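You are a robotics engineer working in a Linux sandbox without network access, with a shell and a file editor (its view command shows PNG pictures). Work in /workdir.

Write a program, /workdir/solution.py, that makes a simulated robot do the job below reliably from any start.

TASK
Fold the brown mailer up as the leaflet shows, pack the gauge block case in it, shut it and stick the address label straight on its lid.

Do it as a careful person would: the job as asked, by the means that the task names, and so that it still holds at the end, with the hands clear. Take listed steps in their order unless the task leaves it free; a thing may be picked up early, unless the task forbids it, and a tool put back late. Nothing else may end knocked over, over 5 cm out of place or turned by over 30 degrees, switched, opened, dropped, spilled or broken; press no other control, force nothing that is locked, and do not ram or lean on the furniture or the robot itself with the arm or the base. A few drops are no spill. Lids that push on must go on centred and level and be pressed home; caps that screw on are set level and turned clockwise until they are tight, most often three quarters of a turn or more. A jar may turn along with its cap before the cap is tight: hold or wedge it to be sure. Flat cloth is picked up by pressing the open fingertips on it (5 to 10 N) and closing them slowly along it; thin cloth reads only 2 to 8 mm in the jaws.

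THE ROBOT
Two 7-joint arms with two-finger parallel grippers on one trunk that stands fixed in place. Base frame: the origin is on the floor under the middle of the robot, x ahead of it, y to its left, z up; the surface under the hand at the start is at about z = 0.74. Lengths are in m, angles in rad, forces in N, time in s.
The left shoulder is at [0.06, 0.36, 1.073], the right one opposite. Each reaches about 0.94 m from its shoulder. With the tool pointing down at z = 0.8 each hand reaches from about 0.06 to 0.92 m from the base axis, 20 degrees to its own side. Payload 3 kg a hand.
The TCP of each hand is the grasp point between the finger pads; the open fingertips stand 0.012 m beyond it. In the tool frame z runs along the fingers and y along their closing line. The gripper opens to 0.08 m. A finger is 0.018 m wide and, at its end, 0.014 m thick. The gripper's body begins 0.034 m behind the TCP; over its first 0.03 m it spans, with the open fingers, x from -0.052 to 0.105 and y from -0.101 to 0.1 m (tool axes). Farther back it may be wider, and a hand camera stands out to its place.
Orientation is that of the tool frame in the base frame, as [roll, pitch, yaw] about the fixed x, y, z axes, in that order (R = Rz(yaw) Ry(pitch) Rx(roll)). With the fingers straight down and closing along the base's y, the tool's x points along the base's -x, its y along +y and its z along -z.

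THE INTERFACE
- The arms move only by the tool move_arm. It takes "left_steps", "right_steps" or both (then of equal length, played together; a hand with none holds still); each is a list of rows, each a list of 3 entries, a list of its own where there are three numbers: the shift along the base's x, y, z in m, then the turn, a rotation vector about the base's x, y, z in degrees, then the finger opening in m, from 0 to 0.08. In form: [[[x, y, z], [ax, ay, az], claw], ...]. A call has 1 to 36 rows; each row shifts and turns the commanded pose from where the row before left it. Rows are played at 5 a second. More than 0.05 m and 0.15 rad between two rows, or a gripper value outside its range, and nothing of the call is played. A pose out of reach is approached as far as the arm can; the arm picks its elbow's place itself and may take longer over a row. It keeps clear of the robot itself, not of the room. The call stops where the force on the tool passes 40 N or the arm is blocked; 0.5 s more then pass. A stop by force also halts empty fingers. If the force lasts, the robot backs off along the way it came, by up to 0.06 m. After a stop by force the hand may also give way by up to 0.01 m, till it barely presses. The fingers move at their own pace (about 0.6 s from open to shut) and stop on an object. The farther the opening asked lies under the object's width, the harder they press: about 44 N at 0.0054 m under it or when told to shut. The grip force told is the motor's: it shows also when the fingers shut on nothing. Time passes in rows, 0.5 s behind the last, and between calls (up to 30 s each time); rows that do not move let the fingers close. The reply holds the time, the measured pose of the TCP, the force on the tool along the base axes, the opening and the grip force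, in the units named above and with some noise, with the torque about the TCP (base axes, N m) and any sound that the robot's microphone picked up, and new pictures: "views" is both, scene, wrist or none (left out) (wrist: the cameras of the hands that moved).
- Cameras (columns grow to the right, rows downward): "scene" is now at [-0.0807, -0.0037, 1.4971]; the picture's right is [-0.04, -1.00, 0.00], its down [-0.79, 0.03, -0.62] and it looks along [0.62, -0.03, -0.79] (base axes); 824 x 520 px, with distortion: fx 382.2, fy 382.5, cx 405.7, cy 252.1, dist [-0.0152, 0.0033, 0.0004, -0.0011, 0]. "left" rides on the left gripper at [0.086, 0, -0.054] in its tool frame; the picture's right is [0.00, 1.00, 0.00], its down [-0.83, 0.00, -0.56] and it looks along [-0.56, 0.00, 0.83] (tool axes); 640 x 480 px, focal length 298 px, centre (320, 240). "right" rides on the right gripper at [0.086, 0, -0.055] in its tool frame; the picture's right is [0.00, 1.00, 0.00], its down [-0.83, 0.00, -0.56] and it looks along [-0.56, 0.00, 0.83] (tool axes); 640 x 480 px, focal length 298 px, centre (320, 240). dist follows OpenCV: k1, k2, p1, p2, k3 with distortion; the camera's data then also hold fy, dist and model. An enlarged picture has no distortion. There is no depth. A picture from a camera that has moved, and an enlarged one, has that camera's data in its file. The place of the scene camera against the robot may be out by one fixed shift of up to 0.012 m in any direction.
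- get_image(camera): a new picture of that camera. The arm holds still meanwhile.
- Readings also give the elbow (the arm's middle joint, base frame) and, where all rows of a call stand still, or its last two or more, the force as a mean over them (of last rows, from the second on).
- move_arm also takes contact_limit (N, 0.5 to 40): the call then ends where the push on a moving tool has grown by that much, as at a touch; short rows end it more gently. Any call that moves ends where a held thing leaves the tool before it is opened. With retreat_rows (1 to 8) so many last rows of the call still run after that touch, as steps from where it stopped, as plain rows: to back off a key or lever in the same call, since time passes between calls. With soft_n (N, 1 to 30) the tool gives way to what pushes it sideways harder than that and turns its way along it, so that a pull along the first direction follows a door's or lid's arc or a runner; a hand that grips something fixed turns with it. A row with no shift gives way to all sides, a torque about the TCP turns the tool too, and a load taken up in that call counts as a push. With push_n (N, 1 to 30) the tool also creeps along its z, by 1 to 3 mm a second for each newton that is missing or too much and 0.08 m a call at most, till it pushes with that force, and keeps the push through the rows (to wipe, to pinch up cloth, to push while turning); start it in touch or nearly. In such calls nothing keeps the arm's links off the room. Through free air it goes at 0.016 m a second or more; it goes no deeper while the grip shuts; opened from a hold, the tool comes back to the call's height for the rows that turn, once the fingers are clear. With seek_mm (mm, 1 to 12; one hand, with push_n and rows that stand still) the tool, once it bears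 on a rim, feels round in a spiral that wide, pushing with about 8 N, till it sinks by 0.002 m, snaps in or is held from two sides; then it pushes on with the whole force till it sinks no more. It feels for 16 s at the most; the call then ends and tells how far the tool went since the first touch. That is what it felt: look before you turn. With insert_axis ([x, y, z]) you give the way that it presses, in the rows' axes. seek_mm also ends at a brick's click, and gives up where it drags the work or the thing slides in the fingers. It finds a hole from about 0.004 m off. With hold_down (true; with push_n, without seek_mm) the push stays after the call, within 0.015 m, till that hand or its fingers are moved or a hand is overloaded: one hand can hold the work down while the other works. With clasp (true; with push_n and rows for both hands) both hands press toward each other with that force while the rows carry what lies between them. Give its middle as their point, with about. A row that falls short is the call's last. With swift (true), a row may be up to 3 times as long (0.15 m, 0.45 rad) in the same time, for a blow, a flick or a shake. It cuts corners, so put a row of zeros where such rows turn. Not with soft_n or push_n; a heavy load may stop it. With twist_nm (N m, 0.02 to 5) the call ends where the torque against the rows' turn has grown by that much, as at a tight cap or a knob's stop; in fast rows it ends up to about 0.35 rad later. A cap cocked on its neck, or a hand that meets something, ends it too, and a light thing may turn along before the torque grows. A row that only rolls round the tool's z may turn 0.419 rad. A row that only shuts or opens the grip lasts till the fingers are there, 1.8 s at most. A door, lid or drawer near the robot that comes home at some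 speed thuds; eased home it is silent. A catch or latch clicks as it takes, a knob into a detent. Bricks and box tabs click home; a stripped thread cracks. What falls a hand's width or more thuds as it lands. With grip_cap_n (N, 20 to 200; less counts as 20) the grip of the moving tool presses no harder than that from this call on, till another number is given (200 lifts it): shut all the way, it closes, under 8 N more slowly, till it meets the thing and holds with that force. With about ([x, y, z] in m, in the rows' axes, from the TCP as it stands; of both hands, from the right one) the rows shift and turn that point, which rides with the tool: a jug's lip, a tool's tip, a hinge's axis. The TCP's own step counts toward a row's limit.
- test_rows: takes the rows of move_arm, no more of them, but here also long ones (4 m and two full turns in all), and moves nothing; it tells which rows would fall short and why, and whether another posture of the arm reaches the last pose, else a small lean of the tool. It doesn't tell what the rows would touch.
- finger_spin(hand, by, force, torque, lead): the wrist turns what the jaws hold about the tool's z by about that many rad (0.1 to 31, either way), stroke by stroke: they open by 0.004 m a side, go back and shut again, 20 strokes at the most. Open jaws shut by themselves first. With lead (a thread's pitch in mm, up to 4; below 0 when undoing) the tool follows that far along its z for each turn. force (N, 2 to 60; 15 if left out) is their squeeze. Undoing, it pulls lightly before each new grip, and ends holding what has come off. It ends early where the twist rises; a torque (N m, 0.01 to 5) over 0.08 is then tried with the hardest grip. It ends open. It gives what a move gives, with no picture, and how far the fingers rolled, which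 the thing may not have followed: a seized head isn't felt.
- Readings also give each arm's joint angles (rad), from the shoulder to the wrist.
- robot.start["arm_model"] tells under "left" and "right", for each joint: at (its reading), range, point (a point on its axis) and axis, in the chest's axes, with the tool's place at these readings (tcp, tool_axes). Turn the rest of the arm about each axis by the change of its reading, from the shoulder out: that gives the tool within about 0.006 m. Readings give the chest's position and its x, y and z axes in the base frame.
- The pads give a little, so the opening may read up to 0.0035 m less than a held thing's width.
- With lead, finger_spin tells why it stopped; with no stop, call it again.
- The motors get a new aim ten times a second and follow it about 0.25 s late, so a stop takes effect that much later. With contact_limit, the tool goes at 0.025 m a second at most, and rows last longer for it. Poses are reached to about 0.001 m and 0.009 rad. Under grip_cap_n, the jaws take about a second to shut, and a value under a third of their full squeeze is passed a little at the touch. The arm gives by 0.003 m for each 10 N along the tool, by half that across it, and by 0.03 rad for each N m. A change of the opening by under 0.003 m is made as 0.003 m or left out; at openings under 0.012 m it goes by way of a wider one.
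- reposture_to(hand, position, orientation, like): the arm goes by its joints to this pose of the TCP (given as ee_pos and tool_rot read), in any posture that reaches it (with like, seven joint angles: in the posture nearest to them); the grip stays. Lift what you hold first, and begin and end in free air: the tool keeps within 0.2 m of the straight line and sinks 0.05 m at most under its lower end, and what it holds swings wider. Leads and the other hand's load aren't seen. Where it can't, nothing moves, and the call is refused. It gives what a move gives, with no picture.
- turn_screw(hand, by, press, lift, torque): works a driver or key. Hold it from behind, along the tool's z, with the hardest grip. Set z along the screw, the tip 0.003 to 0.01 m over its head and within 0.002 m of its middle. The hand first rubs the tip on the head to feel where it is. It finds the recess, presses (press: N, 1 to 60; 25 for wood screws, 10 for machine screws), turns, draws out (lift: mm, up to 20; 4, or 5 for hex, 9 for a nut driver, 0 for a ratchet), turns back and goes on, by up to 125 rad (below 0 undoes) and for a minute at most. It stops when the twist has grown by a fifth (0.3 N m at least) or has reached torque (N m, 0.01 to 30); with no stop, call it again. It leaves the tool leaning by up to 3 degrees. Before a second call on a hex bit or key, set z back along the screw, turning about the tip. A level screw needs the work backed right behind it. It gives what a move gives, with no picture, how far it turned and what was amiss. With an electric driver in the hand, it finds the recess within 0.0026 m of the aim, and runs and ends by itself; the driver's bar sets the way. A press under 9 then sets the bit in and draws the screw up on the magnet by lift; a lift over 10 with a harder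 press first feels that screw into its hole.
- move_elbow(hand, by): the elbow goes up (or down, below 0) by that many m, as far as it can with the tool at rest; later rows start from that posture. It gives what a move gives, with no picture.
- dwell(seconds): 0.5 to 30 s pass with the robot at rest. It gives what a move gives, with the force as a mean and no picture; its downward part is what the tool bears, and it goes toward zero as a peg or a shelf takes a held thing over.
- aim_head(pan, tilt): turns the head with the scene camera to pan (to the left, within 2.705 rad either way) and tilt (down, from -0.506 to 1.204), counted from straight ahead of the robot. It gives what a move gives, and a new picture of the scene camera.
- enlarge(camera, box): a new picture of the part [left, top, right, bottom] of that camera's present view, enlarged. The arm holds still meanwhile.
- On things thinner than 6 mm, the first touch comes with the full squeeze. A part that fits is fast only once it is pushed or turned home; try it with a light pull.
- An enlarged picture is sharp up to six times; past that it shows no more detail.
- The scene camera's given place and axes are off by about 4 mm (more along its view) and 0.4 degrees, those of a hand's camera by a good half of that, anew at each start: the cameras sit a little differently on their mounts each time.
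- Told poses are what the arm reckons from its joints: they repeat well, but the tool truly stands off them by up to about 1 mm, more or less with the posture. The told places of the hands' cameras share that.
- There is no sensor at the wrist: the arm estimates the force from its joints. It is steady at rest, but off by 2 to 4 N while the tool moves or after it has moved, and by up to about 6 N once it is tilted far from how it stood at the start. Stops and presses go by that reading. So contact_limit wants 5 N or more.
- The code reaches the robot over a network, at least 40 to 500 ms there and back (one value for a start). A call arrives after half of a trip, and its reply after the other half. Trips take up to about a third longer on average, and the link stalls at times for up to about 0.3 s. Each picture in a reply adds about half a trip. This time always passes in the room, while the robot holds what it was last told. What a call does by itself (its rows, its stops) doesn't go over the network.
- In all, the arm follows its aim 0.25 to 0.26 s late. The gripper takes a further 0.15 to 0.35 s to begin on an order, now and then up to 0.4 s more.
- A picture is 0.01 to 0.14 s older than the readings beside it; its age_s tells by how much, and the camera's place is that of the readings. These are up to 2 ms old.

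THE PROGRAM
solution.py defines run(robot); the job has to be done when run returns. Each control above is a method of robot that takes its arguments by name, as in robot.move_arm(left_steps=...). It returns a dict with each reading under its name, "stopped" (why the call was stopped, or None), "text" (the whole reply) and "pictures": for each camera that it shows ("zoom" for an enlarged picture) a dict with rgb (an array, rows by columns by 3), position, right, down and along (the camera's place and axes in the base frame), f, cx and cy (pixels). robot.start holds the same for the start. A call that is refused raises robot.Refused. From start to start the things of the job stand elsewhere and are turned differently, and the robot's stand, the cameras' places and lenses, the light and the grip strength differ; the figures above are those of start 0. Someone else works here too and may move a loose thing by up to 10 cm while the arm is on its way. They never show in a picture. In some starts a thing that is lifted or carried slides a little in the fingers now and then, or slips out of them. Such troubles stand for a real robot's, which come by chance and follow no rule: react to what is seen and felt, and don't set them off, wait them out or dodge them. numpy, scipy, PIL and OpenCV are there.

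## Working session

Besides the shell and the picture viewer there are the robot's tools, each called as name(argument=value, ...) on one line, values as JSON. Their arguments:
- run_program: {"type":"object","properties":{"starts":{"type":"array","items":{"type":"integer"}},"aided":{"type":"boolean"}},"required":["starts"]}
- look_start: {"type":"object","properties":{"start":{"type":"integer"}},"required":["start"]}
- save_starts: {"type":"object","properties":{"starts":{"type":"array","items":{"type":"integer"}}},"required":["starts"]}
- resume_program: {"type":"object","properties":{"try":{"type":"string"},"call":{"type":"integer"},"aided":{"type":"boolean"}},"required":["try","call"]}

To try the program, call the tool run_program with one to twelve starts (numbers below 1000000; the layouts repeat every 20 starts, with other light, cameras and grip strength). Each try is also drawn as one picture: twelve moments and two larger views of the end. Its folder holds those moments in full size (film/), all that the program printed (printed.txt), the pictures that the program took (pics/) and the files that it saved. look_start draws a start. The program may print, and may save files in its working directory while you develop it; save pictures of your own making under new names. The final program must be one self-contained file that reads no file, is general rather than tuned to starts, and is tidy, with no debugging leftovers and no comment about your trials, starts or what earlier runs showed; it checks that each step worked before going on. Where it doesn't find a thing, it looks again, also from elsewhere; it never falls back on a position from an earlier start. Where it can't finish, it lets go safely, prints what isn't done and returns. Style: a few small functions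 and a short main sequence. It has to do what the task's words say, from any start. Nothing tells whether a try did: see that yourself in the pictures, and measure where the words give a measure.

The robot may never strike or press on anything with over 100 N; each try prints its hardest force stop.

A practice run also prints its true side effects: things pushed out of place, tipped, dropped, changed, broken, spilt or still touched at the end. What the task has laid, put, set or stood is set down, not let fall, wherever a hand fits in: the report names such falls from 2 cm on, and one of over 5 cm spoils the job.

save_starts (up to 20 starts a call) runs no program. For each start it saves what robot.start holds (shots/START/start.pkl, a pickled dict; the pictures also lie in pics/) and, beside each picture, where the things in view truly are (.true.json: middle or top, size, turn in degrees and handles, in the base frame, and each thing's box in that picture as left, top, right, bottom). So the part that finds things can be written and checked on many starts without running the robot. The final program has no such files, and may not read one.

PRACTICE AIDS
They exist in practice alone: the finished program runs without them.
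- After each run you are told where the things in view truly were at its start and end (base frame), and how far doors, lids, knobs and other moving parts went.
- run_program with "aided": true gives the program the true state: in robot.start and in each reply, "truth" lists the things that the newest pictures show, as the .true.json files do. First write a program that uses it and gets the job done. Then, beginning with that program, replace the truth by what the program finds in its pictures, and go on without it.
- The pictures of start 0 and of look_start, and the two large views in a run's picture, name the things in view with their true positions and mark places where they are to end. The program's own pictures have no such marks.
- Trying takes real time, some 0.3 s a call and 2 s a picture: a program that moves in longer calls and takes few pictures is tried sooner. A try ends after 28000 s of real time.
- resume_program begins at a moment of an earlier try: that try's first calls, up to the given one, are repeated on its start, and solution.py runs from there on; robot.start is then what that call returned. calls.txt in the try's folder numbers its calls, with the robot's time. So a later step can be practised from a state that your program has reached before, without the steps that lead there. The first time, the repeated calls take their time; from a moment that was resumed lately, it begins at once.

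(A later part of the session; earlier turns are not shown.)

```bash
cd /workdir; cat dev/steps.py
```

```text
PARK={'left':(0.40,0.40,1.02),'right':(0.40,-0.40,1.02)}
def OTHER(h): return 'left' if h=='right' else 'right'
def park(b,*hs):
    for h in hs:
        p=b.cmd[h][0]; 
    b.move(**{h:[(np.r_[b.cmd[h][0][:2],max(b.cmd[h][0][2],0.98)],),(PARK[h],Rz(-90 if h=='left' else 90)*DOWN)] for h in hs})
def L(b,F,t,h,T,*n): print(f"@{b.st['clock']}",t,ang(b,*n),tip(b,F,h,T),force(b,F,h),boxpose(b))
def front(b):
    F=boxframe(b); H,Pu='right','left'
    hold(b,F,H,45,56,tool(F,0,(0,27)),0.08,(0,-8),fz=25)
    mv=lambda way,**k:b.move(**{Pu:way},**k)
    R=tool(F,180); T=face(F,R,(0,1)); X=-24; z0=1.3
    P=lambda y,z:(at(F,(X,y,z),R,T),R,0.0)
    mv([P(-104,60),P(-104,4)]); mv(P(-104,z0),v=0.0007)
    b.zoom(F.p(-30,-70,20),0.12,Pu)
    mv([P(-101,z0),P(-96.5,z0+.7)],v=0.001)
    rad=lambda a:np.interp(a,[0,25,45,65,90],[44,44,45,45.5,46])
    Q=lambda a:P(*np.add(arc(-52.5,rad(a),a,-1),(0,.6)))
    mv([Q(a) for a in range(4,93,4)]); L(b,F,'up',Pu,T,'FW')
    mv([Q(a) for a in range(84,59,-8)]+[P(-95,36),P(-100,60)],v=0.008)
    up(b,H,0.012); F=boxframe(b); X=-30; R=tool(F,180)
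    hold(b,F,H,55,88,tool(F,0,(0,27)),0.08,(0,-3),fz=20,over=12)
    Q=lambda a:P(*arc(-52.5,38,a,-1))
    mv([P(-95,28),Q(48)],v=0.01)
    mv([Q(a) for a in range(52,157,4)]); b.note(b.r.dwell(seconds=6)); L(b,F,'over',Pu,T,'FW')
    mv([Q(a) for a in range(152,71,-8)]+[P(-70,80)],v=0.01); L(b,F,'rest',Pu,T,'FW','LFE')
    up(b,H,0.05); park(b,H)
def carry(b,x,y,yaw):
    F=boxframe(b); G=Frame((x,y),yaw); h='left'; a=np.radians(A(b,'FW')); y0=-52.5-40*np.cos(a)
    g=lambda F,z,w:(F.p(-35,y0,z),tool(F,180),w)
    b.move(left=[g(F,75,.04),g(F,40,.04)],v=0.015); b.move(left=[g(F,40,0)]*2)
    print('grip',b.st['left_gripper_width'])
    b.move(left=[g(F,46,0),g(G,46,0)],v=0.015); b.move(left=g(G,40.5,0),v=0.002); b.move(left=[g(G,40.5,0.03),g(G,40.5,0.03),g(G,90,.03)],v=0.015)
    print('carried',boxpose(b),ang(b,'FW'))
def back(b):
    F=boxframe(b); H,Pu='left','right'
    hold(b,F,H,-160,0,tool(F,180,(180,27)),0.06,(0,3),fz=20,over=100)
    mv=lambda way,**k:b.move(**{Pu:way},**k)
    R=tool(F,0); T=face(F,R,(0,-1)); X=-38; z0=1.3
    P=lambda y,z:(at(F,(X,y,z),R,T),R,0.0)
    mv([P(250,120),P(250,4)]); mv(P(250,z0),v=0.0007)
    b.zoom(F.p(-30,130,20),0.15,Pu); L(b,F,'down',Pu,T,'BW','L','TF')
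    mv([P(247,z0),P(243.5,z0+.5)],v=0.001); L(b,F,'in',Pu,T,'BW','L','TF')
    rad=lambda a:np.interp(a,[0,20,50,96],[191.5,191,191,191.5])
    Q=lambda a:P(*np.add(arc(52.5,rad(a),a,1),(0,.5)))
    for a0,a1,d in((0,10,1),(10,24,2),(24,60,3),(60,96,4)):
        mv([Q(a) for a in range(a0+d,a1+1,d)]); L(b,F,a1,Pu,T,'BW','L','TF')
    b.note(b.r.dwell(seconds=4))
    mv([P(*arc(52.5,191.5,a,1)) for a in range(90,35,-6)]+[P(225,130)]); L(b,F,'rest',Pu,T,'BW','L','TF')
def touch(F,P,n,R,w=0.0,side=0,depth=0):
    """pose in which the fingertip (side -1/+1: that finger alone) lies against the plane through P with normal n, centred on P"""
    n=np.array(n,float); m=(F.R.inv()*R).inv().apply(n)
    h=9*abs(m[0])+(6.9 if side else 13.8+w*500)*abs(m[1])+max(0,depth*m[2])
    return at(F,np.array(P)+n*h,R,(0,side*(w*500+6.9),12)),R,w
def wall(s,a,r,x):
    """point on the outer face of the front (s=-1) or back (s=1) wall, and its normal"""
    a=np.radians(a); n=np.array([0,s*np.sin(a),-np.cos(a)])
    return np.array([x,s*(52.5+r*np.cos(a)),1.4+r*np.sin(a)])+1.4*n,n
def tilt(b,top=42):
    F=boxframe(b); p0,R0=b.cmd['left']; p0=p0+[0,0,.001]
    hold(b,F,'right',62,74,tool(F,90,(60,14)),0.0,fz=22,over=70)
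    Q=lambda a:tilted(F,R0,p0,(0,52.5,1.4),a)
    b.move(left=[Q(a) for a in range(2,top+1,2)]); b.note(b.r.dwell(seconds=4)); b.zoom(F.p(0,30,40),0.2); L(b,F,'tilted','left',(0,0,12),'BW','FW','L'); q(b)
    b.move(left=[Q(a) for a in range(top-3,23,-3)])
    b.move(right=[(F.p(80,100,60),),(F.p(110,170,140),)],v=0.02)
    b.move(left=[Q(a) for a in range(21,-1,-3)]); let_go(b,'left'); b.zoom(F.p(0,30,40),0.2); L(b,F,'flat','left',(0,0,12),'BW','FW','L')
def back2(b):
    F=boxframe(b); Pu='right'; w=0.06; T=(0,0,12)
    mv=lambda way,**k:b.move(**{Pu:way},**k)
    def E(a):
        R=tool(F,90,(90,np.interp(a,[30,90],[0,35]))); y,z=arc(52.5,194.5,a,1); k=np.interp(a,[12,20,60,98],[30,30,22,18])
        return at(F,(10,y+1,z),R,(-9.5,0,12-k)),R,w
    R=tool(F,90,(90,35))
    def Q(a):
        p,_,_=touch(F,*wall(1,a,38,-15),R,w); return p-[0,0,np.interp(a,[110,130,156],[0,.001,.005])],R,w
    S=lambda a,r:touch(F,*wall(1,a,r,np.interp(r,[40,170],[-15,10])),R,w)
    p,R1,_=E(14); mv([(np.r_[p[:2]+F.d(0,.004,0)[:2],b.cmd[Pu][0][2]],R1,w),(p+F.d(0,.004,0),)],v=0.03); b.zoom(F.p(0,130,60),0.2)
    for a0,a1 in((14,32),(32,50),(50,74),(74,98)):
        mv([E(a) for a in range(a0+3,a1+1,3)]); L(b,F,a1,Pu,T,'BW','L','TF')
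    q(b)
    mv([S(100,r) for r in range(172,40,-8)]+[Q(100)]); L(b,F,'slid',Pu,T,'BW','L','TF')
    for a0,a1 in((100,130),(130,144),(144,154)):
        mv([Q(a) for a in np.linspace(a0,a1,(a1-a0)//3+1)[1:]]); L(b,F,a1,Pu,T,'BW','L','LBE')
    b.note(b.r.dwell(seconds=6)); L(b,F,a1,Pu,T,'BW','L','LBE'); b.zoom(F.p(0,0,40),0.22)
    mv([Q(a) for a in range(150,74,-5)]); mv([(F.p(-15,120,55),),(F.p(0,150,230),)],v=0.015); L(b,F,'rest',Pu,T,'BW','L','LBE')
def ear(sx,sy,e,r,z):
    e=np.radians(e); n=np.array([sx*np.sin(e),sy*np.cos(e),0])
    return np.array([sx*(85+r*np.cos(e)),sy*(52.5-r*np.sin(e)),z])+1.4*n,n
def mir(sx,a): return a if sx>0 else 540-a
def ears(b,sx,top=154):
    F=boxframe(b); h='right' if sx>0 else 'left'; mv=lambda way,**k:b.move(**{h:way},**k); n=h[0].upper(); T=(0,0,12)
    def Q(e):
        c=mir(sx,np.interp(e,[-30,0,45,90,130],[355,330,300,285,270])); return touch(F,*ear(sx,1,e,34,26),tool(F,c,(c,33)),0.08,sx,10)
    def Q2(e): return touch(F,*ear(sx,-1,e,37,14),tool(F,270,(mir(sx,np.interp(e,[-45,30],[290,340])),20)))
    for q,e0,nm,wl in((Q,-32,'BE','BW'),(Q2,-50,'FE','FW')):
        reach(b,h,q(e0)); b.zoom(F.p(sx*40,20,25),0.1)
        for a0,a1 in((e0,30),(30,90),(90,130),(130,top)):
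            mv([q(a) for a in np.linspace(a0,a1,(a1-a0)//6+1)[1:]]); L(b,F,a1,h,T,n+nm,wl)
        b.note(b.r.dwell(seconds=5))
        mv([q(a) for a in range(top-8,79,-8)]); up(b,h,0.07); L(b,F,'rest',h,T,n+nm,wl)
def grip_front(b,sx,a=87,X=52):
    F=boxframe(b); h='right' if sx>0 else 'left'; c=mir(sx,0); Q=Rx(90-a)
    R=F.R*Q*F.R.inv()*tool(F,c,(c,28)); P=lambda r:F.p(*(Q.apply([sx*(X+(r-36)*.53),0,r])+[0,-52.5,1.4]))
    b.move(**{h:[(np.r_[P(90)[:2],max(b.cmd[h][0][2],P(90)[2])],R,.03),(P(70),)]}); b.move(**{h:(P(36),)},v=0.01)
    b.move(**{h:[(None,None,0.0)]*2}); b.move(**{h:(P(36)-[0,0,.002],)},v=0.001); print('grip',b.st[h+'_gripper_width'],force(b,F,h),boxpose(b))
def let_go(b,h,w=0.03,d=0.06):
    b.move(**{h:(b.cmd[h][0]+[0,0,.0015],)}); b.move(**{h:[(None,None,w)]*2}); b.move(**{h:(b.cmd[h][0]-b.cmd[h][1].apply([0,0,d]),)},v=0.015)
def snd(b): return [l for l in b.st['text'].split('\n') if 'sound' in l.lower() or 'heard' in l.lower() or 'click' in l.lower()]
def side(b,sx):
    F=boxframe(b); h='right' if sx>0 else 'left'; n=h[0].upper(); mv=lambda way,**k:b.move(**{h:way},**k)
    R=tool(F,270); w=0.048; T=face(F,R,(-sx,0),w); Y=-24; z0=1.3
    P=lambda x,z:(at(F,(sx*x,Y,z),R,T),R,w)
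    def lg(t): L(b,F,t,h,T,n+'OW',n+'WT',n+'IW',n+'FE',n+'BE','BW')
    mv([(np.r_[P(199,0)[0][:2],b.cmd[h][0][2]],R,w),P(199,4)]); mv(P(199,z0),v=0.0007)
    b.zoom(F.p(sx*100,10,25),0.1)
    mv([P(195,z0),P(190.5,z0+.6)],v=0.001); lg('in')
    Q=lambda a:P(*np.add(arc(141,49,a,1),(0,.6)))
    mv([Q(a) for a in range(4,73,4)]); lg(72)
    mv([P(*arc(141,np.interp(a,[24,68],[60,50]),a,1)) for a in range(64,20,-8)]+[P(198,14)]); lg('rest')
    Q=lambda a:P(*np.add(arc(88,np.interp(a,[18,40],[101,97]),a,1),(1,-17)))
    mv([P(188,14)]+[Q(a) for a in range(20,41,2)],v=0.004); lg(40)
    mv([Q(a) for a in range(44,61,4)]); lg(60)
    Q=lambda a:P(*arc(88,np.interp(a,[54,110],[83,76]),a,1))
    for a0,a1,d in((54,82,4),(82,110,4)):
        mv([Q(a) for a in range(a0+d,a1+1,d)]); lg(a1)
    def Q(f,r,w=w):
        a=np.radians(f); u=np.array([-sx*np.sin(a),0,np.cos(a)]); nn=np.array([sx*np.cos(a),0,np.sin(a)]); a1=np.radians(min(f,90))
        return touch(F,np.array([sx*(88-6.7*np.sin(a1)),Y,50.7+6.7*np.cos(a1)])+r*u+1.4*nn,nn,R,w,sx)
    rr=lambda f:np.interp(f,[15,30,60,90,115],[35,34,31,35,36])
    for a0,a1 in((55,90),(90,115)):
        mv([Q(f,rr(f)) for f in range(a0+5,a1+1,5)]); lg(a1)
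    b.zoom(F.p(sx*70,10,25),0.08)
    z1=F.inv(b.cmd[h][0])[2]
    for ws in((44,40,36),(32,28,24)):
        mv([(F.p(sx*(90-k/2),Y,np.interp(k,[24,48],[36,z1])),R,k/1000) for k in ws for _ in range(3)]); lg(ws[-1])
    seat(b,sx)
def sure(b,**k):
    for i in range(4):
        st=b.move(**k)
        if not st['stopped']: return st
def seat(b,sx):
    F=boxframe(b); h='right' if sx>0 else 'left'; n=h[0].upper(); Y=-24; R=tool(F,270); mv=lambda way,**k:sure(b,**{h:way},**k)
    def lg(t): L(b,F,t,h,(0,0,12),n+'OW',n+'WT',n+'IW',n+'FE',n+'BE','BW'); print(b.st[h+'_gripper_width'],b.st[h+'_finger_force'])
    P=lambda a,z,w=None:(F.p(sx*85.3,Y,z),tool(F,270-sx*a),w)
    mv([P(0,24)],v=0.003)
    for w in (16,10): mv([(None,None,w/1000)]*3)
    for i in range(3):
        mv([P(0,10)],v=0.001); lg('press')
        if 'click' in b.st['text']: break
        mv([P(0,10,0)]*5,grip_cap_n=20); lg('cap')
        mv([P(a,10,0) for a in(2,4,2,0,-2,0)]); lg('wiggle')
        mv([P(1,9.6,0),P(1,9.4,.013),P(.5,9.2,.013),P(0,9,.013),P(0,9.5,.013),P(0,10,.013)]); lg('open moving')
        if 'click' in b.st['text']: break
    mv([P(0,21)],v=0.003); mv([P(0,10)],v=0.002); lg('again')
    mv([P(0,24)],v=0.003,grip_cap_n=200); mv([P(0,24,.02)]*2);mv([P(0,90)],v=.015); lg('done')
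def hold_flap(b,sx):
    F=boxframe(b); h='right' if sx>0 else 'left'; c=mir(sx,0)
    hold(b,F,h,sx*160,0,tool(F,c,(c,27)),0.06,(0,0),fz=20,over=70)
def q(b,t=''):
    print(t,*[x for h in ('left','right') for x in (h[0],np.round(b.st[h+'_joint angles'],2).tolist(),np.round(b.st[h+'_elbow'],2).tolist())])

def reach(b,h,pose,back=0.06,v=0.015):
    p,R,w=pose; pre=p-R.apply([0,0,back])
    b.move(**{h:[(np.r_[pre[:2],max(pre[2],b.cmd[h][0][2])],R,w),(pre,)]}); b.move(**{h:(p,)},v=v)
def ready(b,h,cam,lean=(0,0),X=230,Y=-20,w=None):
    F=boxframe(b); s=1 if h=='right' else -1
    b.move(**{h:[(np.r_[b.cmd[h][0][:2],max(b.cmd[h][0][2],0.97)],None,w),(F.p(s*X,Y,260),)]})
    posture(b,h,F.p(s*X,Y,260),tool(F,cam,lean),elbow=(0.2,0.58,1.25))
def wing(sx,e,r,z):
    e=np.radians(e); n=np.array([sx*np.sin(e),np.cos(e),0]); return np.array([sx*(77+r*np.cos(e)),53.5-r*np.sin(e),z])+1.4*n,n
def hover(pose,back=0.06,z=0.99):
    p,R=pose[:2]; pre=p-R.apply([0,0,back]); return [(np.r_[pre[:2],max(z,pre[2])],R),(pre,R)]
def stage(b,h,way,w,out=0.0):
    """bring hand h, by its joints, to a hover pose from which way can be followed"""
    F=boxframe(b); s=1 if h=='right' else -1; H=hover(way[0]); H=[(H[0][0]+F.d(s*out,0,0),H[0][1])]+H
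    b.move(**{h:(np.r_[b.cmd[h][0][:2],max(b.cmd[h][0][2],0.99)],None,w)})
    prepare(b,h,H+way)
def grip_tuck(b,sx,X=10,Y=54.5,press=2.5):
    F=boxframe(b); h='right' if sx>0 else 'left'; c=mir(sx,0); R=tool(F,c,(c,28))
    stage(b,h,[(F.p(sx*X,Y,174),R)],.035,.08)
    reach(b,h,(F.p(sx*X,Y,174),R,.035)); b.move(**{h:[(None,None,0.0)]*2}); b.move(**{h:(F.p(sx*X,Y,174-press),)},v=0.001)
    print('grip',b.st[h+'_gripper_width'],force(b,F,h),boxpose(b),ang(b,'L','TF'))
def wings(b,sx,top=162):
    F=boxframe(b); h='right' if sx>0 else 'left'; mv=lambda way,**k:b.move(**{h:way},**k); n=h[0].upper(); T=(0,0,12)
    def Q(e):
        c=mir(sx,np.interp(e,[30,150],[360,335])); return touch(F,*wing(sx,e,33,116),tool(F,c,(c,35)),0,0,12)
    stage(b,h,[Q(e) for e in range(-24,top+1,12)],0,.06); grip_tuck(b,-sx)
    reach(b,h,Q(-24)); b.zoom(F.p(sx*40,50,110),0.13)
    for a0,a1 in((-24,48),(48,90),(90,132),(132,top)):
        mv([Q(a) for a in np.linspace(a0,a1,(a1-a0)//6+1)[1:]]); L(b,F,a1,h,T,n+'LW','L','TF')
    b.note(b.r.dwell(seconds=5)); b.zoom(F.p(sx*40,50,110),0.13)
    mv([Q(a) for a in range(top-8,75,-8)]); mv((b.cmd[h][0]-b.cmd[h][1].apply([0,0,.06]),),v=.02); L(b,F,'rest',h,T,n+'LW','L','TF')
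    mv((b.cmd[h][0]+F.d(sx*.1,0,.1),)); let_go(b,OTHER(h)); b.move(**{OTHER(h):(b.cmd[OTHER(h)][0]+F.d(-sx*.1,0,.03),)})
def shift(b,x,y,yaw=-90):
    F=boxframe(b); G=Frame((x,y),yaw); h='left'
    g=lambda F,z,w:(F.p(-35,-53,z),tool(F,180),w)
    stage(b,h,[g(F,40,0),g(G,40,0)],.03); reach(b,h,g(F,40,.03)); b.move(left=[g(F,40,0)]*2)
    b.move(left=[g(F,46,0),g(G,46,0)],v=0.015); b.move(left=g(G,40.5,0),v=0.002); b.move(left=[g(G,40.5,0.03),g(G,40.5,0.03),g(G,90,.03),(G.p(-120,-70,200),)],v=0.015)
def hold_side(b,sx,Y=-25,fz=24):
    F=boxframe(b); h='right' if sx>0 else 'left'; c=mir(sx,0); R=tool(F,c,(c,22))
    stage(b,h,[(F.p(sx*85,Y,64),R)],0,.03)
    hold(b,F,h,sx*85,Y,R,0.0,z=52,fz=fz,over=40)
def pack(b):
    F=boxframe(b); t=b.T['gauge block case']; yaw=(t['yaw']+90)%180-90; C=Frame(t['centre'],yaw); h='right'; mv=lambda way,**k:b.move(**{h:way},**k)
    Rh=Ry(-20.5)*DOWN; tcp=np.array([-35,0,1])-Rh.apply([0,0,12])
    def G(F,c,e,w=None):
        Rc=Rot.from_euler('xyz',e,degrees=True); return F.p(*(c+Rc.apply(tcp))),F.R*Rc*Rh,w
    E=(34.6,17.1,11.5); O=(0,0,0)
    way=[G(C,(0,0,12),O),G(C,(0,0,90),O),G(F,(0,-130,110),O),G(F,(0,-62,110),E),G(F,(0,-10,90),E),G(F,(0,3,60),E),G(F,(0,4,45),E)]
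    stage(b,h,way,.08); reach(b,h,way[0][:2]+(.08,)); f0=force(b,F,h); mv([(None,None,0)]*3); print('grip',b.st['right_gripper_width'],b.st['right_finger_force'])
    mv(way[1],v=.015); b.note(b.r.dwell(seconds=1)); print('weight',force(b,F,h)-f0,b.st['right_moment'])
    lg=lambda t:L(b,F,t,h,(0,0,12),'L','RLW','LLW')
    mv(way[2:5],v=.02); lg('over')
    mv(way[5],v=.005); mv(way[6],v=.002); lg('down'); b.zoom(F.p(0,0,50),.15); print(b.T['gauge block case'])
    mv([(None,None,.058)]*4); lg('open'); mv([G(F,(0,-10,90),E),G(F,(0,-100,160),E)],v=.01); lg('out')
def lid(Ld,r,x=0):
    a=np.radians(Ld); n=np.array([0,np.cos(a),np.sin(a)]); return np.array([x,52.5-r*np.sin(a),50.2+r*np.cos(a)])+1.4*n,n
def tuck(Ld,T,r,x=0):
    p,n=lid(Ld,101.7,x); p=p-1.4*n; a=np.radians(Ld+T); n=np.array([0,np.cos(a),np.sin(a)]); return p+r*np.array([0,-np.sin(a),np.cos(a)])+1.4*n,n
def fold_tuck(b,top=128):
    F=boxframe(b); h='right'; mv=lambda way,**k:b.move(**{h:way},**k); TT=(0,0,12)
    def Q(T,d=None):
        R=tool(F,270,(270,np.interp(T,[50,128],[0,42]))); p,n=tuck(4*min(T/20,1),T,43.5,10); d=np.interp(T,[0,15,50,90],[4,6,4,1.5]) if d is None else d
        return at(F,p-1.4*n,R,(0,0,12-d+np.interp(T,[0,70],[.5,1.4]))),R,0
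    stage(b,h,[Q(T) for T in range(0,top+1,8)],0); reach(b,h,Q(0,-4)); b.zoom(F.p(0,40,150),.1); mv(Q(0),v=.002)
    for a0,a1,d in((0,16,4),(16,28,3),(28,40,3),(40,64,4),(64,96,4),(96,top,4)):
        mv([Q(a) for a in range(a0+d,a1+1,d)]); L(b,F,a1,h,TT,'L','TF')
    b.note(b.r.dwell(seconds=5)); b.zoom(F.p(0,40,130),.1)
    mv([Q(a) for a in range(top-8,60,-8)]); up(b,h,.04); L(b,F,'rest',h,TT,'L','TF','RLW','LLW')
def corner(F,P,n,R,w=0.0):
    m=(F.R.inv()*R).inv().apply(n); return at(F,P,R,(-9*np.sign(m[0]),-13.8*np.sign(m[1]),12)),R,w
def close(b,T0=66,top=110):
    F=boxframe(b); TT=(0,0,12)
    def A(a,d=0):
        R=tool(F,90,(90,np.interp(a,[0,45],[36,14]))); p,n=lid(a,np.interp(a,[0,40],[60,50])); return at(F,p+d*n,R,(-9,0,12)),R,.05
    def B(a,T,d=0):
        R=tool(F,270,(270,28)); p,n=tuck(a,T,34); return at(F,p+d*n,R,(np.interp(a+T,[108,128],[9,-9]),0,12)),R,.04
    def lg(t): L(b,F,t,'left',TT,'L','TF','RLW','LLW'); print('     R',tip(b,F,'right',TT),force(b,F,'right'))
    stage(b,'left',[A(a) for a in range(0,91,10)],.05); stage(b,'right',[B(0,T0),B(0,top),B(75,104)],.04)
    reach(b,'left',A(0,5)); reach(b,'right',B(2,T0,5)); b.move(left=A(3),right=[B(2,T) for T in np.arange(T0,top+1,4)]); lg('tuck')
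    for a0,a1 in((3,30),(30,60),(60,69),(69,75)):
        aa=np.arange(a0+1.5,a1+.1,1.5); b.move(left=[A(a) for a in aa],right=[B(a-2,np.interp(a,[68,75],[top,105])) for a in aa]); lg(a1)
    b.zoom(F.p(0,-20,70),.1)
    b.move(right=(b.cmd['right'][0]+F.d(0,-.03,.02),),v=.01); lg('away')
    for a0,a1 in((75,84),(84,92),(92,97)):
        b.move(left=[A(a) for a in np.arange(a0+1,a1+.1,1)]); lg(a1)
    b.note(b.r.dwell(seconds=6)); b.zoom(F.p(0,-20,50),.1)
    b.move(left=[A(a) for a in range(96,80,-2)]); lg(81); b.move(left=[A(a) for a in range(78,45,-6)]); lg(48)
def labelframe(b):
    t=b.T['address label']; f=b.T['label feeder']; d=np.array(f['centre'])-t['centre']; print(t,f)
    a=t['yaw']
    if np.array([-np.sin(np.radians(a)),np.cos(np.radians(a))])@d[:2]<0: a+=180
    return Frame(t['centre'],a)
def watch(b,h,P,eye):
    """put the camera of hand h at eye, looking at P"""
    a=np.array(P)-eye; a/=np.linalg.norm(a); r=np.cross(a,[0,0,1]); r/=np.linalg.norm(r); d=np.cross(a,r)
    M=np.c_[r,d,a]@np.array([[0,1,0],[-.8274,0,-.5616],[-.5616,0,.8274]]); R=Rot.from_matrix(M)
    prepare(b,h,[(eye-R.apply([.086,0,-.0545]),R)])
```

```bash
cd /workdir; cat dev/geo.py; cat dev/mk.sh; cat dev/log.sh; cat dev/mont.py; cat dev/rect.py; cat dev/layouts.py; cat solution.py | tail -40
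```

```text
import numpy as np, cv2, itertools
from scipy.spatial import ConvexHull
from scipy.spatial.transform import Rotation as Rot
def Rz(d): return Rot.from_euler('z',d,degrees=True)
def Ry(d): return Rot.from_euler('y',d,degrees=True)
def Rx(d): return Rot.from_euler('x',d,degrees=True)
DOWN=Rot.from_euler('xyz',[np.pi,0,np.pi])
def uniq(D):
    out=[]
    for d in D:
        d=d/np.linalg.norm(d)
        if all(abs(d@o)<0.995 for o in out): out.append(d)
    return np.array(out)
class P:
    def __init__(s,name,V,N=None,E=None,F=None):
        s.name=name; s.V=np.array(V,float)
        if N is None:
            h=ConvexHull(s.V); N=uniq(h.equations[:,:3]); E=[]; F=h.simplices
            for i,nb in enumerate(h.neighbors):
                for j in nb:
                    c=np.cross(h.equations[i,:3],h.equations[j,:3])
                    if np.linalg.norm(c)>1e-3: E.append(c)
            E=uniq(E)
        s.N,s.E,s.F=N,E,F; s.lo=s.V.min(0); s.hi=s.V.max(0)
    def tf(s,M,t): return P(s.name,s.V@M.T+t,s.N@M.T,s.E@M.T,s.F)
def gap(A,B,far=25):
    g=max((A.lo-B.hi).max(),(B.lo-A.hi).max())
    if g>far: return g
    C=np.cross(A.E[:,None],B.E[None]).reshape(-1,3); n=np.linalg.norm(C,axis=1); C=C[n>1e-4]/n[n>1e-4,None]
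    D=np.r_[A.N,B.N,C]; a=A.V@D.T; b=B.V@D.T
    return max(g,np.maximum(a.min(0)-b.max(0),b.min(0)-a.max(0)).max())
def loft(name,*sec): return P(name,[(x,y,z) for z,xs,ys in sec for x in xs for y in ys])
def ring(r,z): return [(r*np.cos(a),r*np.sin(a),z) for a in np.arange(8)*np.pi/4]
FING=[[loft('tip'+n,(12,(-9,9),(0,13.8*s)),(-9,(-9,9),(0,14.5*s))),loft('fin'+n,(-9,(-9,9),(3*s,14.5*s)),(-25,(-10.5,10.5),(10*s,26*s)),(-35,(-10.5,10.5),(10*s,26*s)))] for s,n in((1,'+'),(-1,'-'))]
BODY=[loft('body',(-34.5,(-15,15),(-92,92)),(-48,(-21,21),(-101,101)),(-100,(-24,24),(-98,98))),
 loft('mid',(-36,(-16,16),(-30,30)),(-90,(-32,32),(-30,30)),(-100,(-32,32),(-30,30))),
 loft('black',(-45,(-52,-28),(-18,18)),(-87,(-52,-28),(-18,18))),
 P('cam',[(x,y,z) for x,z in((76,-62),(94,-49),(112,-73),(94,-86)) for y in(-20,20)]),
 P('brk',[(x,y,z) for x,z in((28,-90),(32,-102),(80,-70),(85,-81)) for y in(-8,8)]),
 P('l7',ring(47,-105)+ring(47,-260)),loft('pilot',(-120,(-25,25),(-90,0)),(-160,(-25,25),(-90,0)))]
def hand(p,R,w):
    M=R.as_matrix(); p=np.array(p,float)
    return [f.tf(M,p+M[:,1]*s*w/2) for s,fs in zip((1,-1),FING) for f in fs]+[b.tf(M,p) for b in BODY]
def tool(cam,lean=(0,0)):
    a=np.radians(lean[0]); return Rot.from_rotvec(np.radians(lean[1])*np.array([-np.sin(a),np.cos(a),0]))*Rz(cam-180)*DOWN
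def prism(n,pts): return P(n,[(x,y,z) for x,y in pts for z in(0,2.5)])
def sym(pts): return pts+[(-x,y) for x,y in pts]
def symy(pts): return pts+[(x,-y) for x,y in pts]
TREE={'B':(None,None,None,prism('B',sym(symy([(87,51.5)])))),
 'FW':('B',(0,-52.5),(-1,0),prism('FW',sym([(86,-53),(86,-101.5)]))),
 'BW':('B',(0,52.5),(1,0),prism('BW',sym([(86,53),(86,101)]))),
 'L':('BW',(0,101.3),(1,0),prism('L',sym([(78,102),(78,203)]))),
 'TF':('L',(0,203),(1,0),prism('TF',sym([(73,203),(73,225),(66,241),(52,247)])))}
for s,n in((1,'R'),(-1,'L')):
    m=lambda pts:[(s*x,y) for x,y in pts]; ear=[(85,55.5),(130,55.5),(134,59.5),(134,84),(109,98.5),(85,100)]
    TREE[n+'BE']=('BW',(85*s,0),(0,-s),prism(n+'BE',m(ear))); TREE[n+'FE']=('FW',(85*s,0),(0,-s),prism(n+'FE',[(x,-y) for x,y in m(ear)]))
    TREE[n+'OW']=('B',(88*s,0),(0,-s),prism(n+'OW',m(symy([(88,54.2),(137.3,54.2)]))))
    TREE[n+'WT']=(n+'OW',(137.3*s,0),(0,-s),prism(n+'WT',m(symy([(137.3,50.5),(144,50.5)]))))
    TREE[n+'IW']=(n+'WT',(144*s,0),(0,-s),prism(n+'IW',m(symy([(144,50),(192,47)]))))
    TREE[n+'LW']=('L',(77*s,0),(0,-s),prism(n+'LW',m([(77,105),(89,109),(97,115),(104,123),(112,136),(117.5,148),(117.5,184),(77,197.5)])))
def frames(**a):
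    T={}
    for k,(par,piv,ax,_) in TREE.items():
        if par is None: T[k]=(np.eye(3),np.zeros(3)); continue
        M=Rot.from_rotvec(np.radians(a.get(k,0))*np.array([*ax,0])).as_matrix(); c=np.array([*piv,1.25]); M0,t0=T[par]
        T[k]=(M0@M,M0@(c-M@c)+t0)
    return T
def card(**a): return [TREE[k][3].tf(*t) for k,t in frames(**a).items()]
TABLE=loft('table',(0,(-900,900),(-900,900)),(-200,(-900,900),(-900,900)))
def clear(A,B,lim=8,skip=()):
    out=[(round(float(g),1),a.name,b.name) for a in A for b in B if not any(a.name.startswith(x) and b.name.startswith(y) for x,y in skip) for g in [gap(a,b)] if g<lim]
    return sorted(out)
def draw(groups,az=-60,el=30,S=1.6,size=(600,520),c=(0,20,70)):
    a,e=np.radians([az,el]); v=np.array([np.cos(a)*np.cos(e),np.sin(a)*np.cos(e),np.sin(e)]); r=np.array([-np.sin(a),np.cos(a),0]); u=np.cross(v,r)
    W,H=size; im=np.full((H,W,3),255,np.uint8); zb=np.full((H,W),-1e9); yy,xx=np.mgrid[:H,:W]
    for parts,col in groups:
        for p in parts:
            Q=np.c_[W/2+S*(p.V-c)@r,H/2-S*(p.V-c)@u,p.V@v]
            for f in p.F:
                t=Q[f]; n=np.cross(t[1]-t[0],t[2]-t[0])
                if abs(n[2])<1e-6: continue
                m=np.zeros((H,W),np.uint8); cv2.fillConvexPoly(m,np.round(t[:,:2]).astype(int),1); m=m>0
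                z=np.clip(t[0,2]-(n[0]*(xx[m]-t[0,0])+n[1]*(yy[m]-t[0,1]))/n[2],t[:,2].min(),t[:,2].max()); k=z>zb[m]
                nn=np.cross(p.V[f[1]]-p.V[f[0]],p.V[f[2]]-p.V[f[0]]); nn/=np.linalg.norm(nn)
                zb[yy[m][k],xx[m][k]]=z[k]; im[yy[m][k],xx[m][k]]=np.array(col)*(0.5+0.5*abs(nn@np.array([.3,-.5,.81])))
    return im
CARD,LC,RC=(110,170,220),(255,170,150),(150,230,150)
def touch(P,n,R,w=0.0,side=0,depth=0):
    n=np.array(n,float); m=R.inv().apply(n)
    h=9*abs(m[0])+(6.9 if side else 13.8+w/2)*abs(m[1])+max(0,depth*m[2])
    return np.array(P)+n*h-R.apply((0,side*(w/2+6.9),12)),R,w
def ear(sx,sy,e,r,z):
    e=np.radians(e); n=np.array([sx*np.sin(e),sy*np.cos(e),0])
    return np.array([sx*(85+r*np.cos(e)),sy*(52.5-r*np.sin(e)),z])+1.4*n,n
#!/bin/bash
cd /workdir; cat dev/lib.py dev/steps.py - > solution.py
#!/bin/bash
cd /workdir; d=${2:-$(ls -dt runs/* | head -1)}; date +%T; python3 - $d ${1:-220} <<'P'
import sys,re,glob
d=sys.argv[1]; C=[(int(l.split()[0]),float(l.split()[1])) for l in open(d+'/calls.txt') if l[0].isdigit()]
for l in open(glob.glob(d+'/**/log.txt',recursive=True)[0]):
    l=re.sub(r'@([\d.]+)',lambda m:'#%d'%min(C,key=lambda c:abs(c[1]-float(m[1])))[0],l.rstrip())
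    print(re.sub(r' +',' ',l)[:int(sys.argv[2])])
P
import sys,glob,cv2,numpy as np,os
def mont(files,out,cols=None,w=None):
    ims=[cv2.imread(f) for f in files]
    n=len(ims); cols=cols or (1 if n==1 else 2 if n<=4 else 3 if n<=9 else 4)
    w=w or min(824,1800//cols)
    ims=[cv2.resize(i,(w,int(i.shape[0]*w/i.shape[1])),interpolation=cv2.INTER_AREA) for i in ims]
    h=max(i.shape[0] for i in ims)
    W=np.zeros((h*((n+cols-1)//cols),w*cols,3),np.uint8)
    for k,(i,f) in enumerate(zip(ims,files)):
        cv2.putText(i,os.path.basename(f)[:-4],(3,14),0,0.5,(0,0,255),1,cv2.LINE_AA)
        W[k//cols*h:k//cols*h+i.shape[0],k%cols*w:k%cols*w+w]=i
    cv2.imwrite(out,W)
if __name__=='__main__':
    # mont.py run pattern [from to] [cols] [w]
    run=sys.argv[1]
    d=sorted(glob.glob('/workdir/runs/*'),key=os.path.getmtime)[-1] if run=='last' else glob.glob(f'/workdir/runs/{int(run):03d}_*')[0]
    f=sorted(glob.glob(f'{d}/pics/*{sys.argv[2]}*.png'))
    if len(sys.argv)>4: f=[x for x in f if int(sys.argv[3])<=int(os.path.basename(x).split('_')[0])<=int(sys.argv[4])]
    mont(f,'/workdir/dev/m.png',*map(int,sys.argv[5:])); print(d,len(f))
import cv2,json,numpy as np,glob
def load(f):
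    c=json.load(open(f[:-4]+'.json')); c['rgb']=cv2.imread(f)[:,:,::-1].copy(); return c
def proj(c,P):
    d=P-np.array(c['position']); z=d@np.array(c['along'])
    x=d@np.array(c['right'])/z; y=d@np.array(c['down'])/z
    if 'dist' in c:
        k1,k2,p1,p2,k3=c['dist']; r=x*x+y*y; g=1+k1*r+k2*r*r+k3*r**3
        x,y=x*g+2*p1*x*y+p2*(r+2*x*x),y*g+p1*(r+2*y*y)+2*p2*x*y
    return np.stack([c['cx']+c['f']*x,c['cy']+c.get('fy',c['f'])*y],-1)
if __name__=='__main__':
    a=np.radians(-104); ex=np.array([np.cos(a),np.sin(a),0]); ey=np.array([-np.sin(a),np.cos(a),0])
    X,Y=np.meshgrid(np.arange(-0.21,0.21,0.00025),np.arange(0.26,-0.12,-0.00025))
    P=np.array([0.465,-0.039,0.7425])+X[...,None]*ex+Y[...,None]*ey
    out=np.zeros(X.shape+(3,),np.uint8)
    for f in ['runs/003_start0/pics/001_right.png']+sorted(glob.glob('runs/003_start0/pics/00[2-8]_zoom.png')):
        c=load(f); u=proj(c,P).astype(np.float32)-0.5
        im=cv2.remap(c['rgb'],u[...,0],u[...,1],cv2.INTER_CUBIC); m=(u[...,0]>3)&(u[...,0]<636)&(u[...,1]>3)&(u[...,1]<476)
        out[m]=im[m]
    cv2.imwrite('dev/blank_raw.png',out[:,:,::-1])
    for x in range(-200,210,20):
        cv2.line(out,((x+210)*4,0),((x+210)*4,2000),(0,0,255),1); cv2.putText(out,str(x),((x+210)*4+2,14),0,0.5,(255,0,0),1)
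    for y in range(-100,260,20):
        cv2.line(out,(0,(260-y)*4),(2000,(260-y)*4),(0,0,255),1); cv2.putText(out,str(y),(2,(260-y)*4-2),0,0.5,(255,0,0),1)
    cv2.imwrite('dev/blank.png',out[:,:,::-1])
import sys; sys.path.insert(0,'/workdir/dev')
from rect import *
import pickle
def truth(s):
    T={}
    for c in ['scene','left','right']:
        for t in json.load(open(f'/workdir/shots/{s}/pics/000_{c}.true.json'))['things']: T[t['name']]=t
    return T
if __name__=='__main__':
    S=360; out=[]
    for s in range(20):
        c=load(f'shots/{s}/pics/000_scene.png')
        Y,X=np.meshgrid(np.arange(0.5,-0.55,-1/S),np.arange(0.95,0.15,-1/S)); u=proj(c,np.stack([X,Y,X*0+.74],-1)).astype(np.float32)
        im=cv2.remap(c['rgb'][:,:,::-1].copy(),u[...,0],u[...,1],cv2.INTER_LINEAR)
        P=lambda x,y:(int((0.5-y)*S),int((0.95-x)*S))
        for x in np.arange(.2,.95,.1): cv2.line(im,P(x,.5),P(x,.48),(0,0,255),1); cv2.putText(im,f'{x:.1f}',P(x,.48),0,.3,(0,0,255))
        for y in np.arange(-.5,.5,.1): cv2.line(im,P(.15,y),P(.18,y),(0,0,255),1+(abs(y)<.01))
        for k,t in truth(s).items():
            if 'size' in t and 'centre' in t:
                a=np.radians(t['yaw']); e=np.array([np.cos(a),np.sin(a)]); f=np.array([-e[1],e[0]])
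                cv2.polylines(im,[np.array([P(*(t['centre'][:2]+i*e*t['size'][0]/2+j*f*t['size'][1]/2)) for i,j in((1,1),(1,-1),(-1,-1),(-1,1))])],True,(0,255,0),1)
        cv2.putText(im,str(s),(30,20),0,.7,(255,0,0),2); out.append(im)
    cv2.imwrite('dev/m.png',np.vstack([np.hstack(out[i:i+5]) for i in range(0,20,5)]))
    b.note(b.r.dwell(seconds=5)); b.zoom(F.p(0,40,130),.1)
    mv([Q(a) for a in range(top-8,60,-8)]); up(b,h,.04); L(b,F,'rest',h,TT,'L','TF','RLW','LLW')
def corner(F,P,n,R,w=0.0):
    m=(F.R.inv()*R).inv().apply(n); return at(F,P,R,(-9*np.sign(m[0]),-13.8*np.sign(m[1]),12)),R,w
def close(b,T0=66,top=110):
    F=boxframe(b); TT=(0,0,12)
    def A(a,d=0):
        R=tool(F,90,(90,np.interp(a,[0,45],[36,14]))); p,n=lid(a,np.interp(a,[0,40],[60,50])); return at(F,p+d*n,R,(-9,0,12)),R,.05
    def B(a,T,d=0):
        R=tool(F,270,(270,28)); p,n=tuck(a,T,34); return at(F,p+d*n,R,(np.interp(a+T,[108,128],[9,-9]),0,12)),R,.04
    def lg(t): L(b,F,t,'left',TT,'L','TF','RLW','LLW'); print('     R',tip(b,F,'right',TT),force(b,F,'right'))
    stage(b,'left',[A(a) for a in range(0,91,10)],.05); stage(b,'right',[B(0,T0),B(0,top),B(75,104)],.04)
    reach(b,'left',A(0,5)); reach(b,'right',B(2,T0,5)); b.move(left=A(3),right=[B(2,T) for T in np.arange(T0,top+1,4)]); lg('tuck')
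    for a0,a1 in((3,30),(30,60),(60,69),(69,75)):
        aa=np.arange(a0+1.5,a1+.1,1.5); b.move(left=[A(a) for a in aa],right=[B(a-2,np.interp(a,[68,75],[top,105])) for a in aa]); lg(a1)
    b.zoom(F.p(0,-20,70),.1)
    b.move(right=(b.cmd['right'][0]+F.d(0,-.03,.02),),v=.01); lg('away')
    for a0,a1 in((75,84),(84,92),(92,97)):
        b.move(left=[A(a) for a in np.arange(a0+1,a1+.1,1)]); lg(a1)
    b.note(b.r.dwell(seconds=6)); b.zoom(F.p(0,-20,50),.1)
    b.move(left=[A(a) for a in range(96,80,-2)]); lg(81); b.move(left=[A(a) for a in range(78,45,-6)]); lg(48)
def labelframe(b):
    t=b.T['address label']; f=b.T['label feeder']; d=np.array(f['centre'])-t['centre']; print(t,f)
    a=t['yaw']
    if np.array([-np.sin(np.radians(a)),np.cos(np.radians(a))])@d[:2]<0: a+=180
    return Frame(t['centre'],a)
def watch(b,h,P,eye):
    """put the camera of hand h at eye, looking at P"""
    a=np.array(P)-eye; a/=np.linalg.norm(a); r=np.cross(a,[0,0,1]); r/=np.linalg.norm(r); d=np.cross(a,r)
    M=np.c_[r,d,a]@np.array([[0,1,0],[-.8274,0,-.5616],[-.5616,0,.8274]]); R=Rot.from_matrix(M)
    prepare(b,h,[(eye-R.apply([.086,0,-.0545]),R)])
def run(robot):
    b=Bot(robot); G=labelframe(b); F=boxframe(b); h='left'
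    P=lambda G,y,z,th,w=None:(at(G,(0,y,z),tool(G,180,(270,90-th)),(0,0,12)),tool(G,180,(270,90-th)),w)
    way=[P(G,-70,130,35,.03),P(G,-55,80,35,.03),P(G,-28,75,35,.03),P(G,-28,130,35),P(F,0,90,58),P(F,-30,10,58)]
    watch(b,'right',G.p(0,-30,75),G.p(300,-30,140)); Z=lambda P:(b.zoom(P,.06,'right'),print(b.T['address label'],b.st['left_gripper_width']))
    prepare(b,h,way); b.move(left=way[:2],v=.02); b.move(left=way[2],v=.005); Z(G.p(0,-20,75))
    b.move(left=[(None,None,.012)]*3); Z(G.p(0,-20,75));b.move(left=[(None,None,0)]*3); Z(G.p(0,-20,75))
    b.move(left=P(G,-28,90,35),v=.003); Z(G.p(0,-20,85)); b.move(left=P(G,-34,130,35),v=.005); Z(G.p(0,-20,110))
    b.move(left=P(G,-80,150,35),v=.01); Z(G.p(0,-60,130)); b.zoom(G.p(0,-60,130),.08,'left');  L(b,F,'end','left',(0,0,0))
```

View /workdir/start0/pics/000_scene.png

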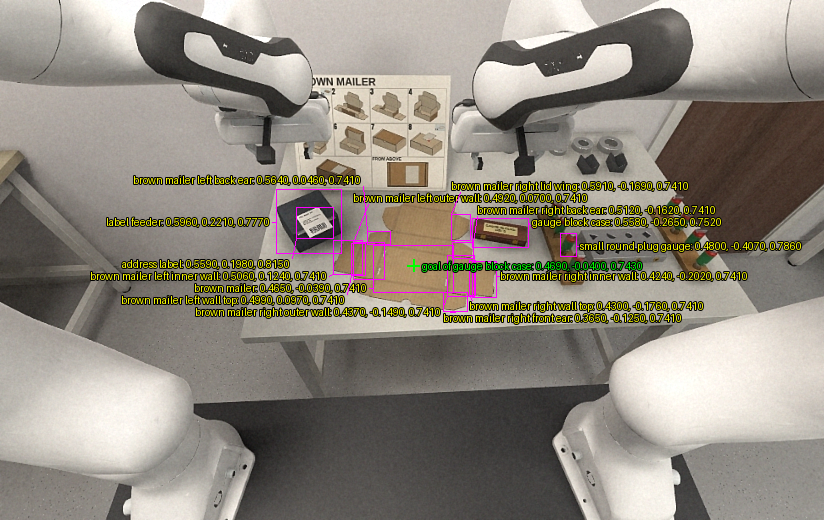

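```bash
cd /workdir; ls runs | head -80; ls runs/002_start0/pics runs/003_start0/pics; cat shots/0/pics/000_scene.true.json | head -c 5000
```

```text
002_start0
003_start0
004_start0
005_start0
006_start0
007_start0
008_start0
009_start0
010_start0
011_start0
012_start0
013_start0
014_start0
015_start0
016_start0
017_start0
018_start0
019_start0
020_start0
021_start0
022_start0
023_start0
024_start0
025_start0
026_start0
027_start0
028_start0
029_start0
030_start0
031_start0
032_start0
033_start0
034_start0
035_start0
036_start0
037_start0
038_start0
039_start0
040_start0
041_start0
042_start0
043_start0
044_start0
045_start0
046_start0
047_start0
048_start0
049_start0
050_start0
051_start0
052_start0
053_start0
054_start0
055_start0
056_start0
057_start0
058_start0
059_start0
060_start0
061_start0
062_start0
063_start0
064_start0
065_start0
066_start0
067_start0
068_start0
069_start0
070_start0
runs/002_start0/pics:
000_left.json
000_left.png
000_right.json
000_right.png
000_scene.json
000_scene.png
002_right.json
002_right.png
002_scene.json
002_scene.png
003_zoom.json
003_zoom.png
004_zoom.json
004_zoom.png
005_zoom.json
005_zoom.png
006_zoom.json
006_zoom.png
007_zoom.json
007_zoom.png
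008_zoom.json
008_zoom.png
009_zoom.json
009_zoom.png
010_zoom.json
010_zoom.png
011_zoom.json
011_zoom.png

runs/003_start0/pics:
000_left.json
000_left.png
000_right.json
000_right.png
000_scene.json
000_scene.png
001_left.json
001_left.png
001_right.json
001_right.png
002_zoom.json
002_zoom.png
003_zoom.json
003_zoom.png
004_zoom.json
004_zoom.png
005_zoom.json
005_zoom.png
006_zoom.json
006_zoom.png
008_zoom.json
008_zoom.png
009_zoom.json
009_zoom.png
011_left.json
011_left.png
011_right.json
011_right.png
011_scene.json
011_scene.png
013_zoom.json
013_zoom.png
014_zoom.json
014_zoom.png
017_zoom.json
017_zoom.png
018_zoom.json
018_zoom.png
020_zoom.json
020_zoom.png
021_zoom.json
021_zoom.png
024_zoom.json
024_zoom.png
025_zoom.json
025_zoom.png
{"time_s": 0.0, "things": [{"name": "brown mailer", "centre": [0.465, -0.039, 0.741], "size": [0.176, 0.105, 0.003], "yaw": -104.0, "tilt": 0, "foot_top_z": [0.74, 0.743], "box": [373, 245, 453, 292]}, {"name": "gauge block case", "centre": [0.558, -0.265, 0.752], "size": [0.135, 0.052, 0.024], "yaw": -106.0, "tilt": 0, "foot_top_z": [0.74, 0.764], "box": [472, 218, 528, 247]}, {"name": "brown mailer inside", "top": [0.469, -0.04, 0.743], "size": [0.132, 0.078], "yaw": -104.0}, {"name": "address label", "centre": [0.559, 0.198, 0.815], "size": [0.06, 0.08, 0.0], "yaw": -59.0, "tilt": 0, "foot_top_z": [0.815, 0.816], "box": [296, 207, 333, 238]}, {"name": "label feeder", "centre": [0.596, 0.221, 0.777], "size": [0.12, 0.118, 0.075], "yaw": -59.0, "tilt": 0, "foot_top_z": [0.74, 0.815], "box": [276, 189, 341, 253]}, {"name": "brown mailer left inner wall", "centre": [0.506, 0.124, 0.741], "handles": [[0.51, 0.139, 0.741]], "moves": "turns", "axis": [0.97, -0.24, 0.0], "pivot": [0.5, 0.1, 0.741], "now": 0.0, "shut_open": [90.0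, 0.0], "box": [333, 240, 362, 274]}, {"name": "brown mailer right wall top", "centre": [0.43, -0.176, 0.741], "moves": "turns", "axis": [-0.97, 0.24, 0.0], "pivot": [0.431, -0.172, 0.741], "now": 0.0, "shut_open": [90.0, 0.0], "box": [469, 260, 475, 295]}, {"name": "brown mailer right inner wall", "centre": [0.424, -0.202, 0.741], "handles": [[0.42, -0.218, 0.741]], "moves": "turns", "axis": [-0.97, 0.24, 0.0], "pivot": [0.429, -0.179, 0.741], "now": 0.0, "shut_open": [90.0, 0.0], "box": [472, 261, 496, 297]}, {"name": "brown mailer right back ear", "centre": [0.512, -0.162, 0.741], "handles": [[0.504, -0.179, 0.741]], "moves": "turns", "axis": [-0.97, 0.24, 0.0], "pivot": [0.519, -0.141, 0.741], "now": 0.0, "shut_open": [90.0, 0.0], "box": [452, 242, 473, 258]}, {"name": "brown mailer left wall top", "centre": [0.499, 0.097, 0.741], "moves": "turns", "axis": [0.97, -0.24, 0.0], "pivot": [0.498, 0.094, 0.741], "now": 0.0, "shut_open": [90.0, 0.0], "box": [351, 243, 365, 275]}, {"name": "brown mailer right outer wall", "centre": [0.437, -0.149, 0.741], "moves": "turns", "axis": [-0.97, 0.24, 0.0], "pivot": [0.443, -0.125, 0.741], "now": -0.0, "shut_open": [90.0, 0.0], "box": [447, 255, 474, 296]}, {"name": "brown mailer left outer wall", "centre": [0.492, 0.07, 0.741], "moves": "turns", "axis": [0.97, -0.24, 0.0], "pivot": [0.486, 0.046, 0.741], "now": -0.0, "shut_open": [90.0, 0.0], "box": [353, 242, 384, 279]}, {"name": "small round plug gauge", "centre": [0.48, -0.407, 0.786], "size": [0.023, 0.023, 0.082], "yaw": -90.0, "tilt": 0, "foot_top_z": [0.745, 0.827], "box": [560, 233, 576, 256]}, {"name": "brown mailer right lid wing", "centre": [0.591, -0.169, 0.741], "handles": [[0.598, -0.185, 0.741]], "moves": "turns", "axis": [-0.97, 0.24, 0.0], "pivot": [0.592, -0.151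, 0.741], "now": 0.0, "shut_open": [90.0, 0.0], "box": [451, 214, 470, 240]}, {"name": "brown mailer left back ear", "centre": [0.564, 0.046, 0.741], "handles": [[0.565, 0.065, 0.741]], "moves": "turns", "axis": [0.97, -0.24, 0.0], "pivot": [0.561, 0.024, 0.741], "now": 0.0, "shut_open": [90.0, 0.0], "box": [367, 231, 390, 244]}, {"name": "brown mailer right front ear", "centre": [0.365, -0.125, 0.741], "handles": [[0.364, -0.143, 0.741]], "moves": "turns", "axis": [-0.97, 0.24, 0.0], "pivot": [0.369, -0.103, 0.741], "now": -0.0, "shut_open": [90.0, 0.0], "box": [443, 292, 467, 311]}]}
```

```bash
cd /workdir; python3 dev/mont.py 2 zoom 3 11 3 600
```

```text
/workdir/runs/002_start0 9
```

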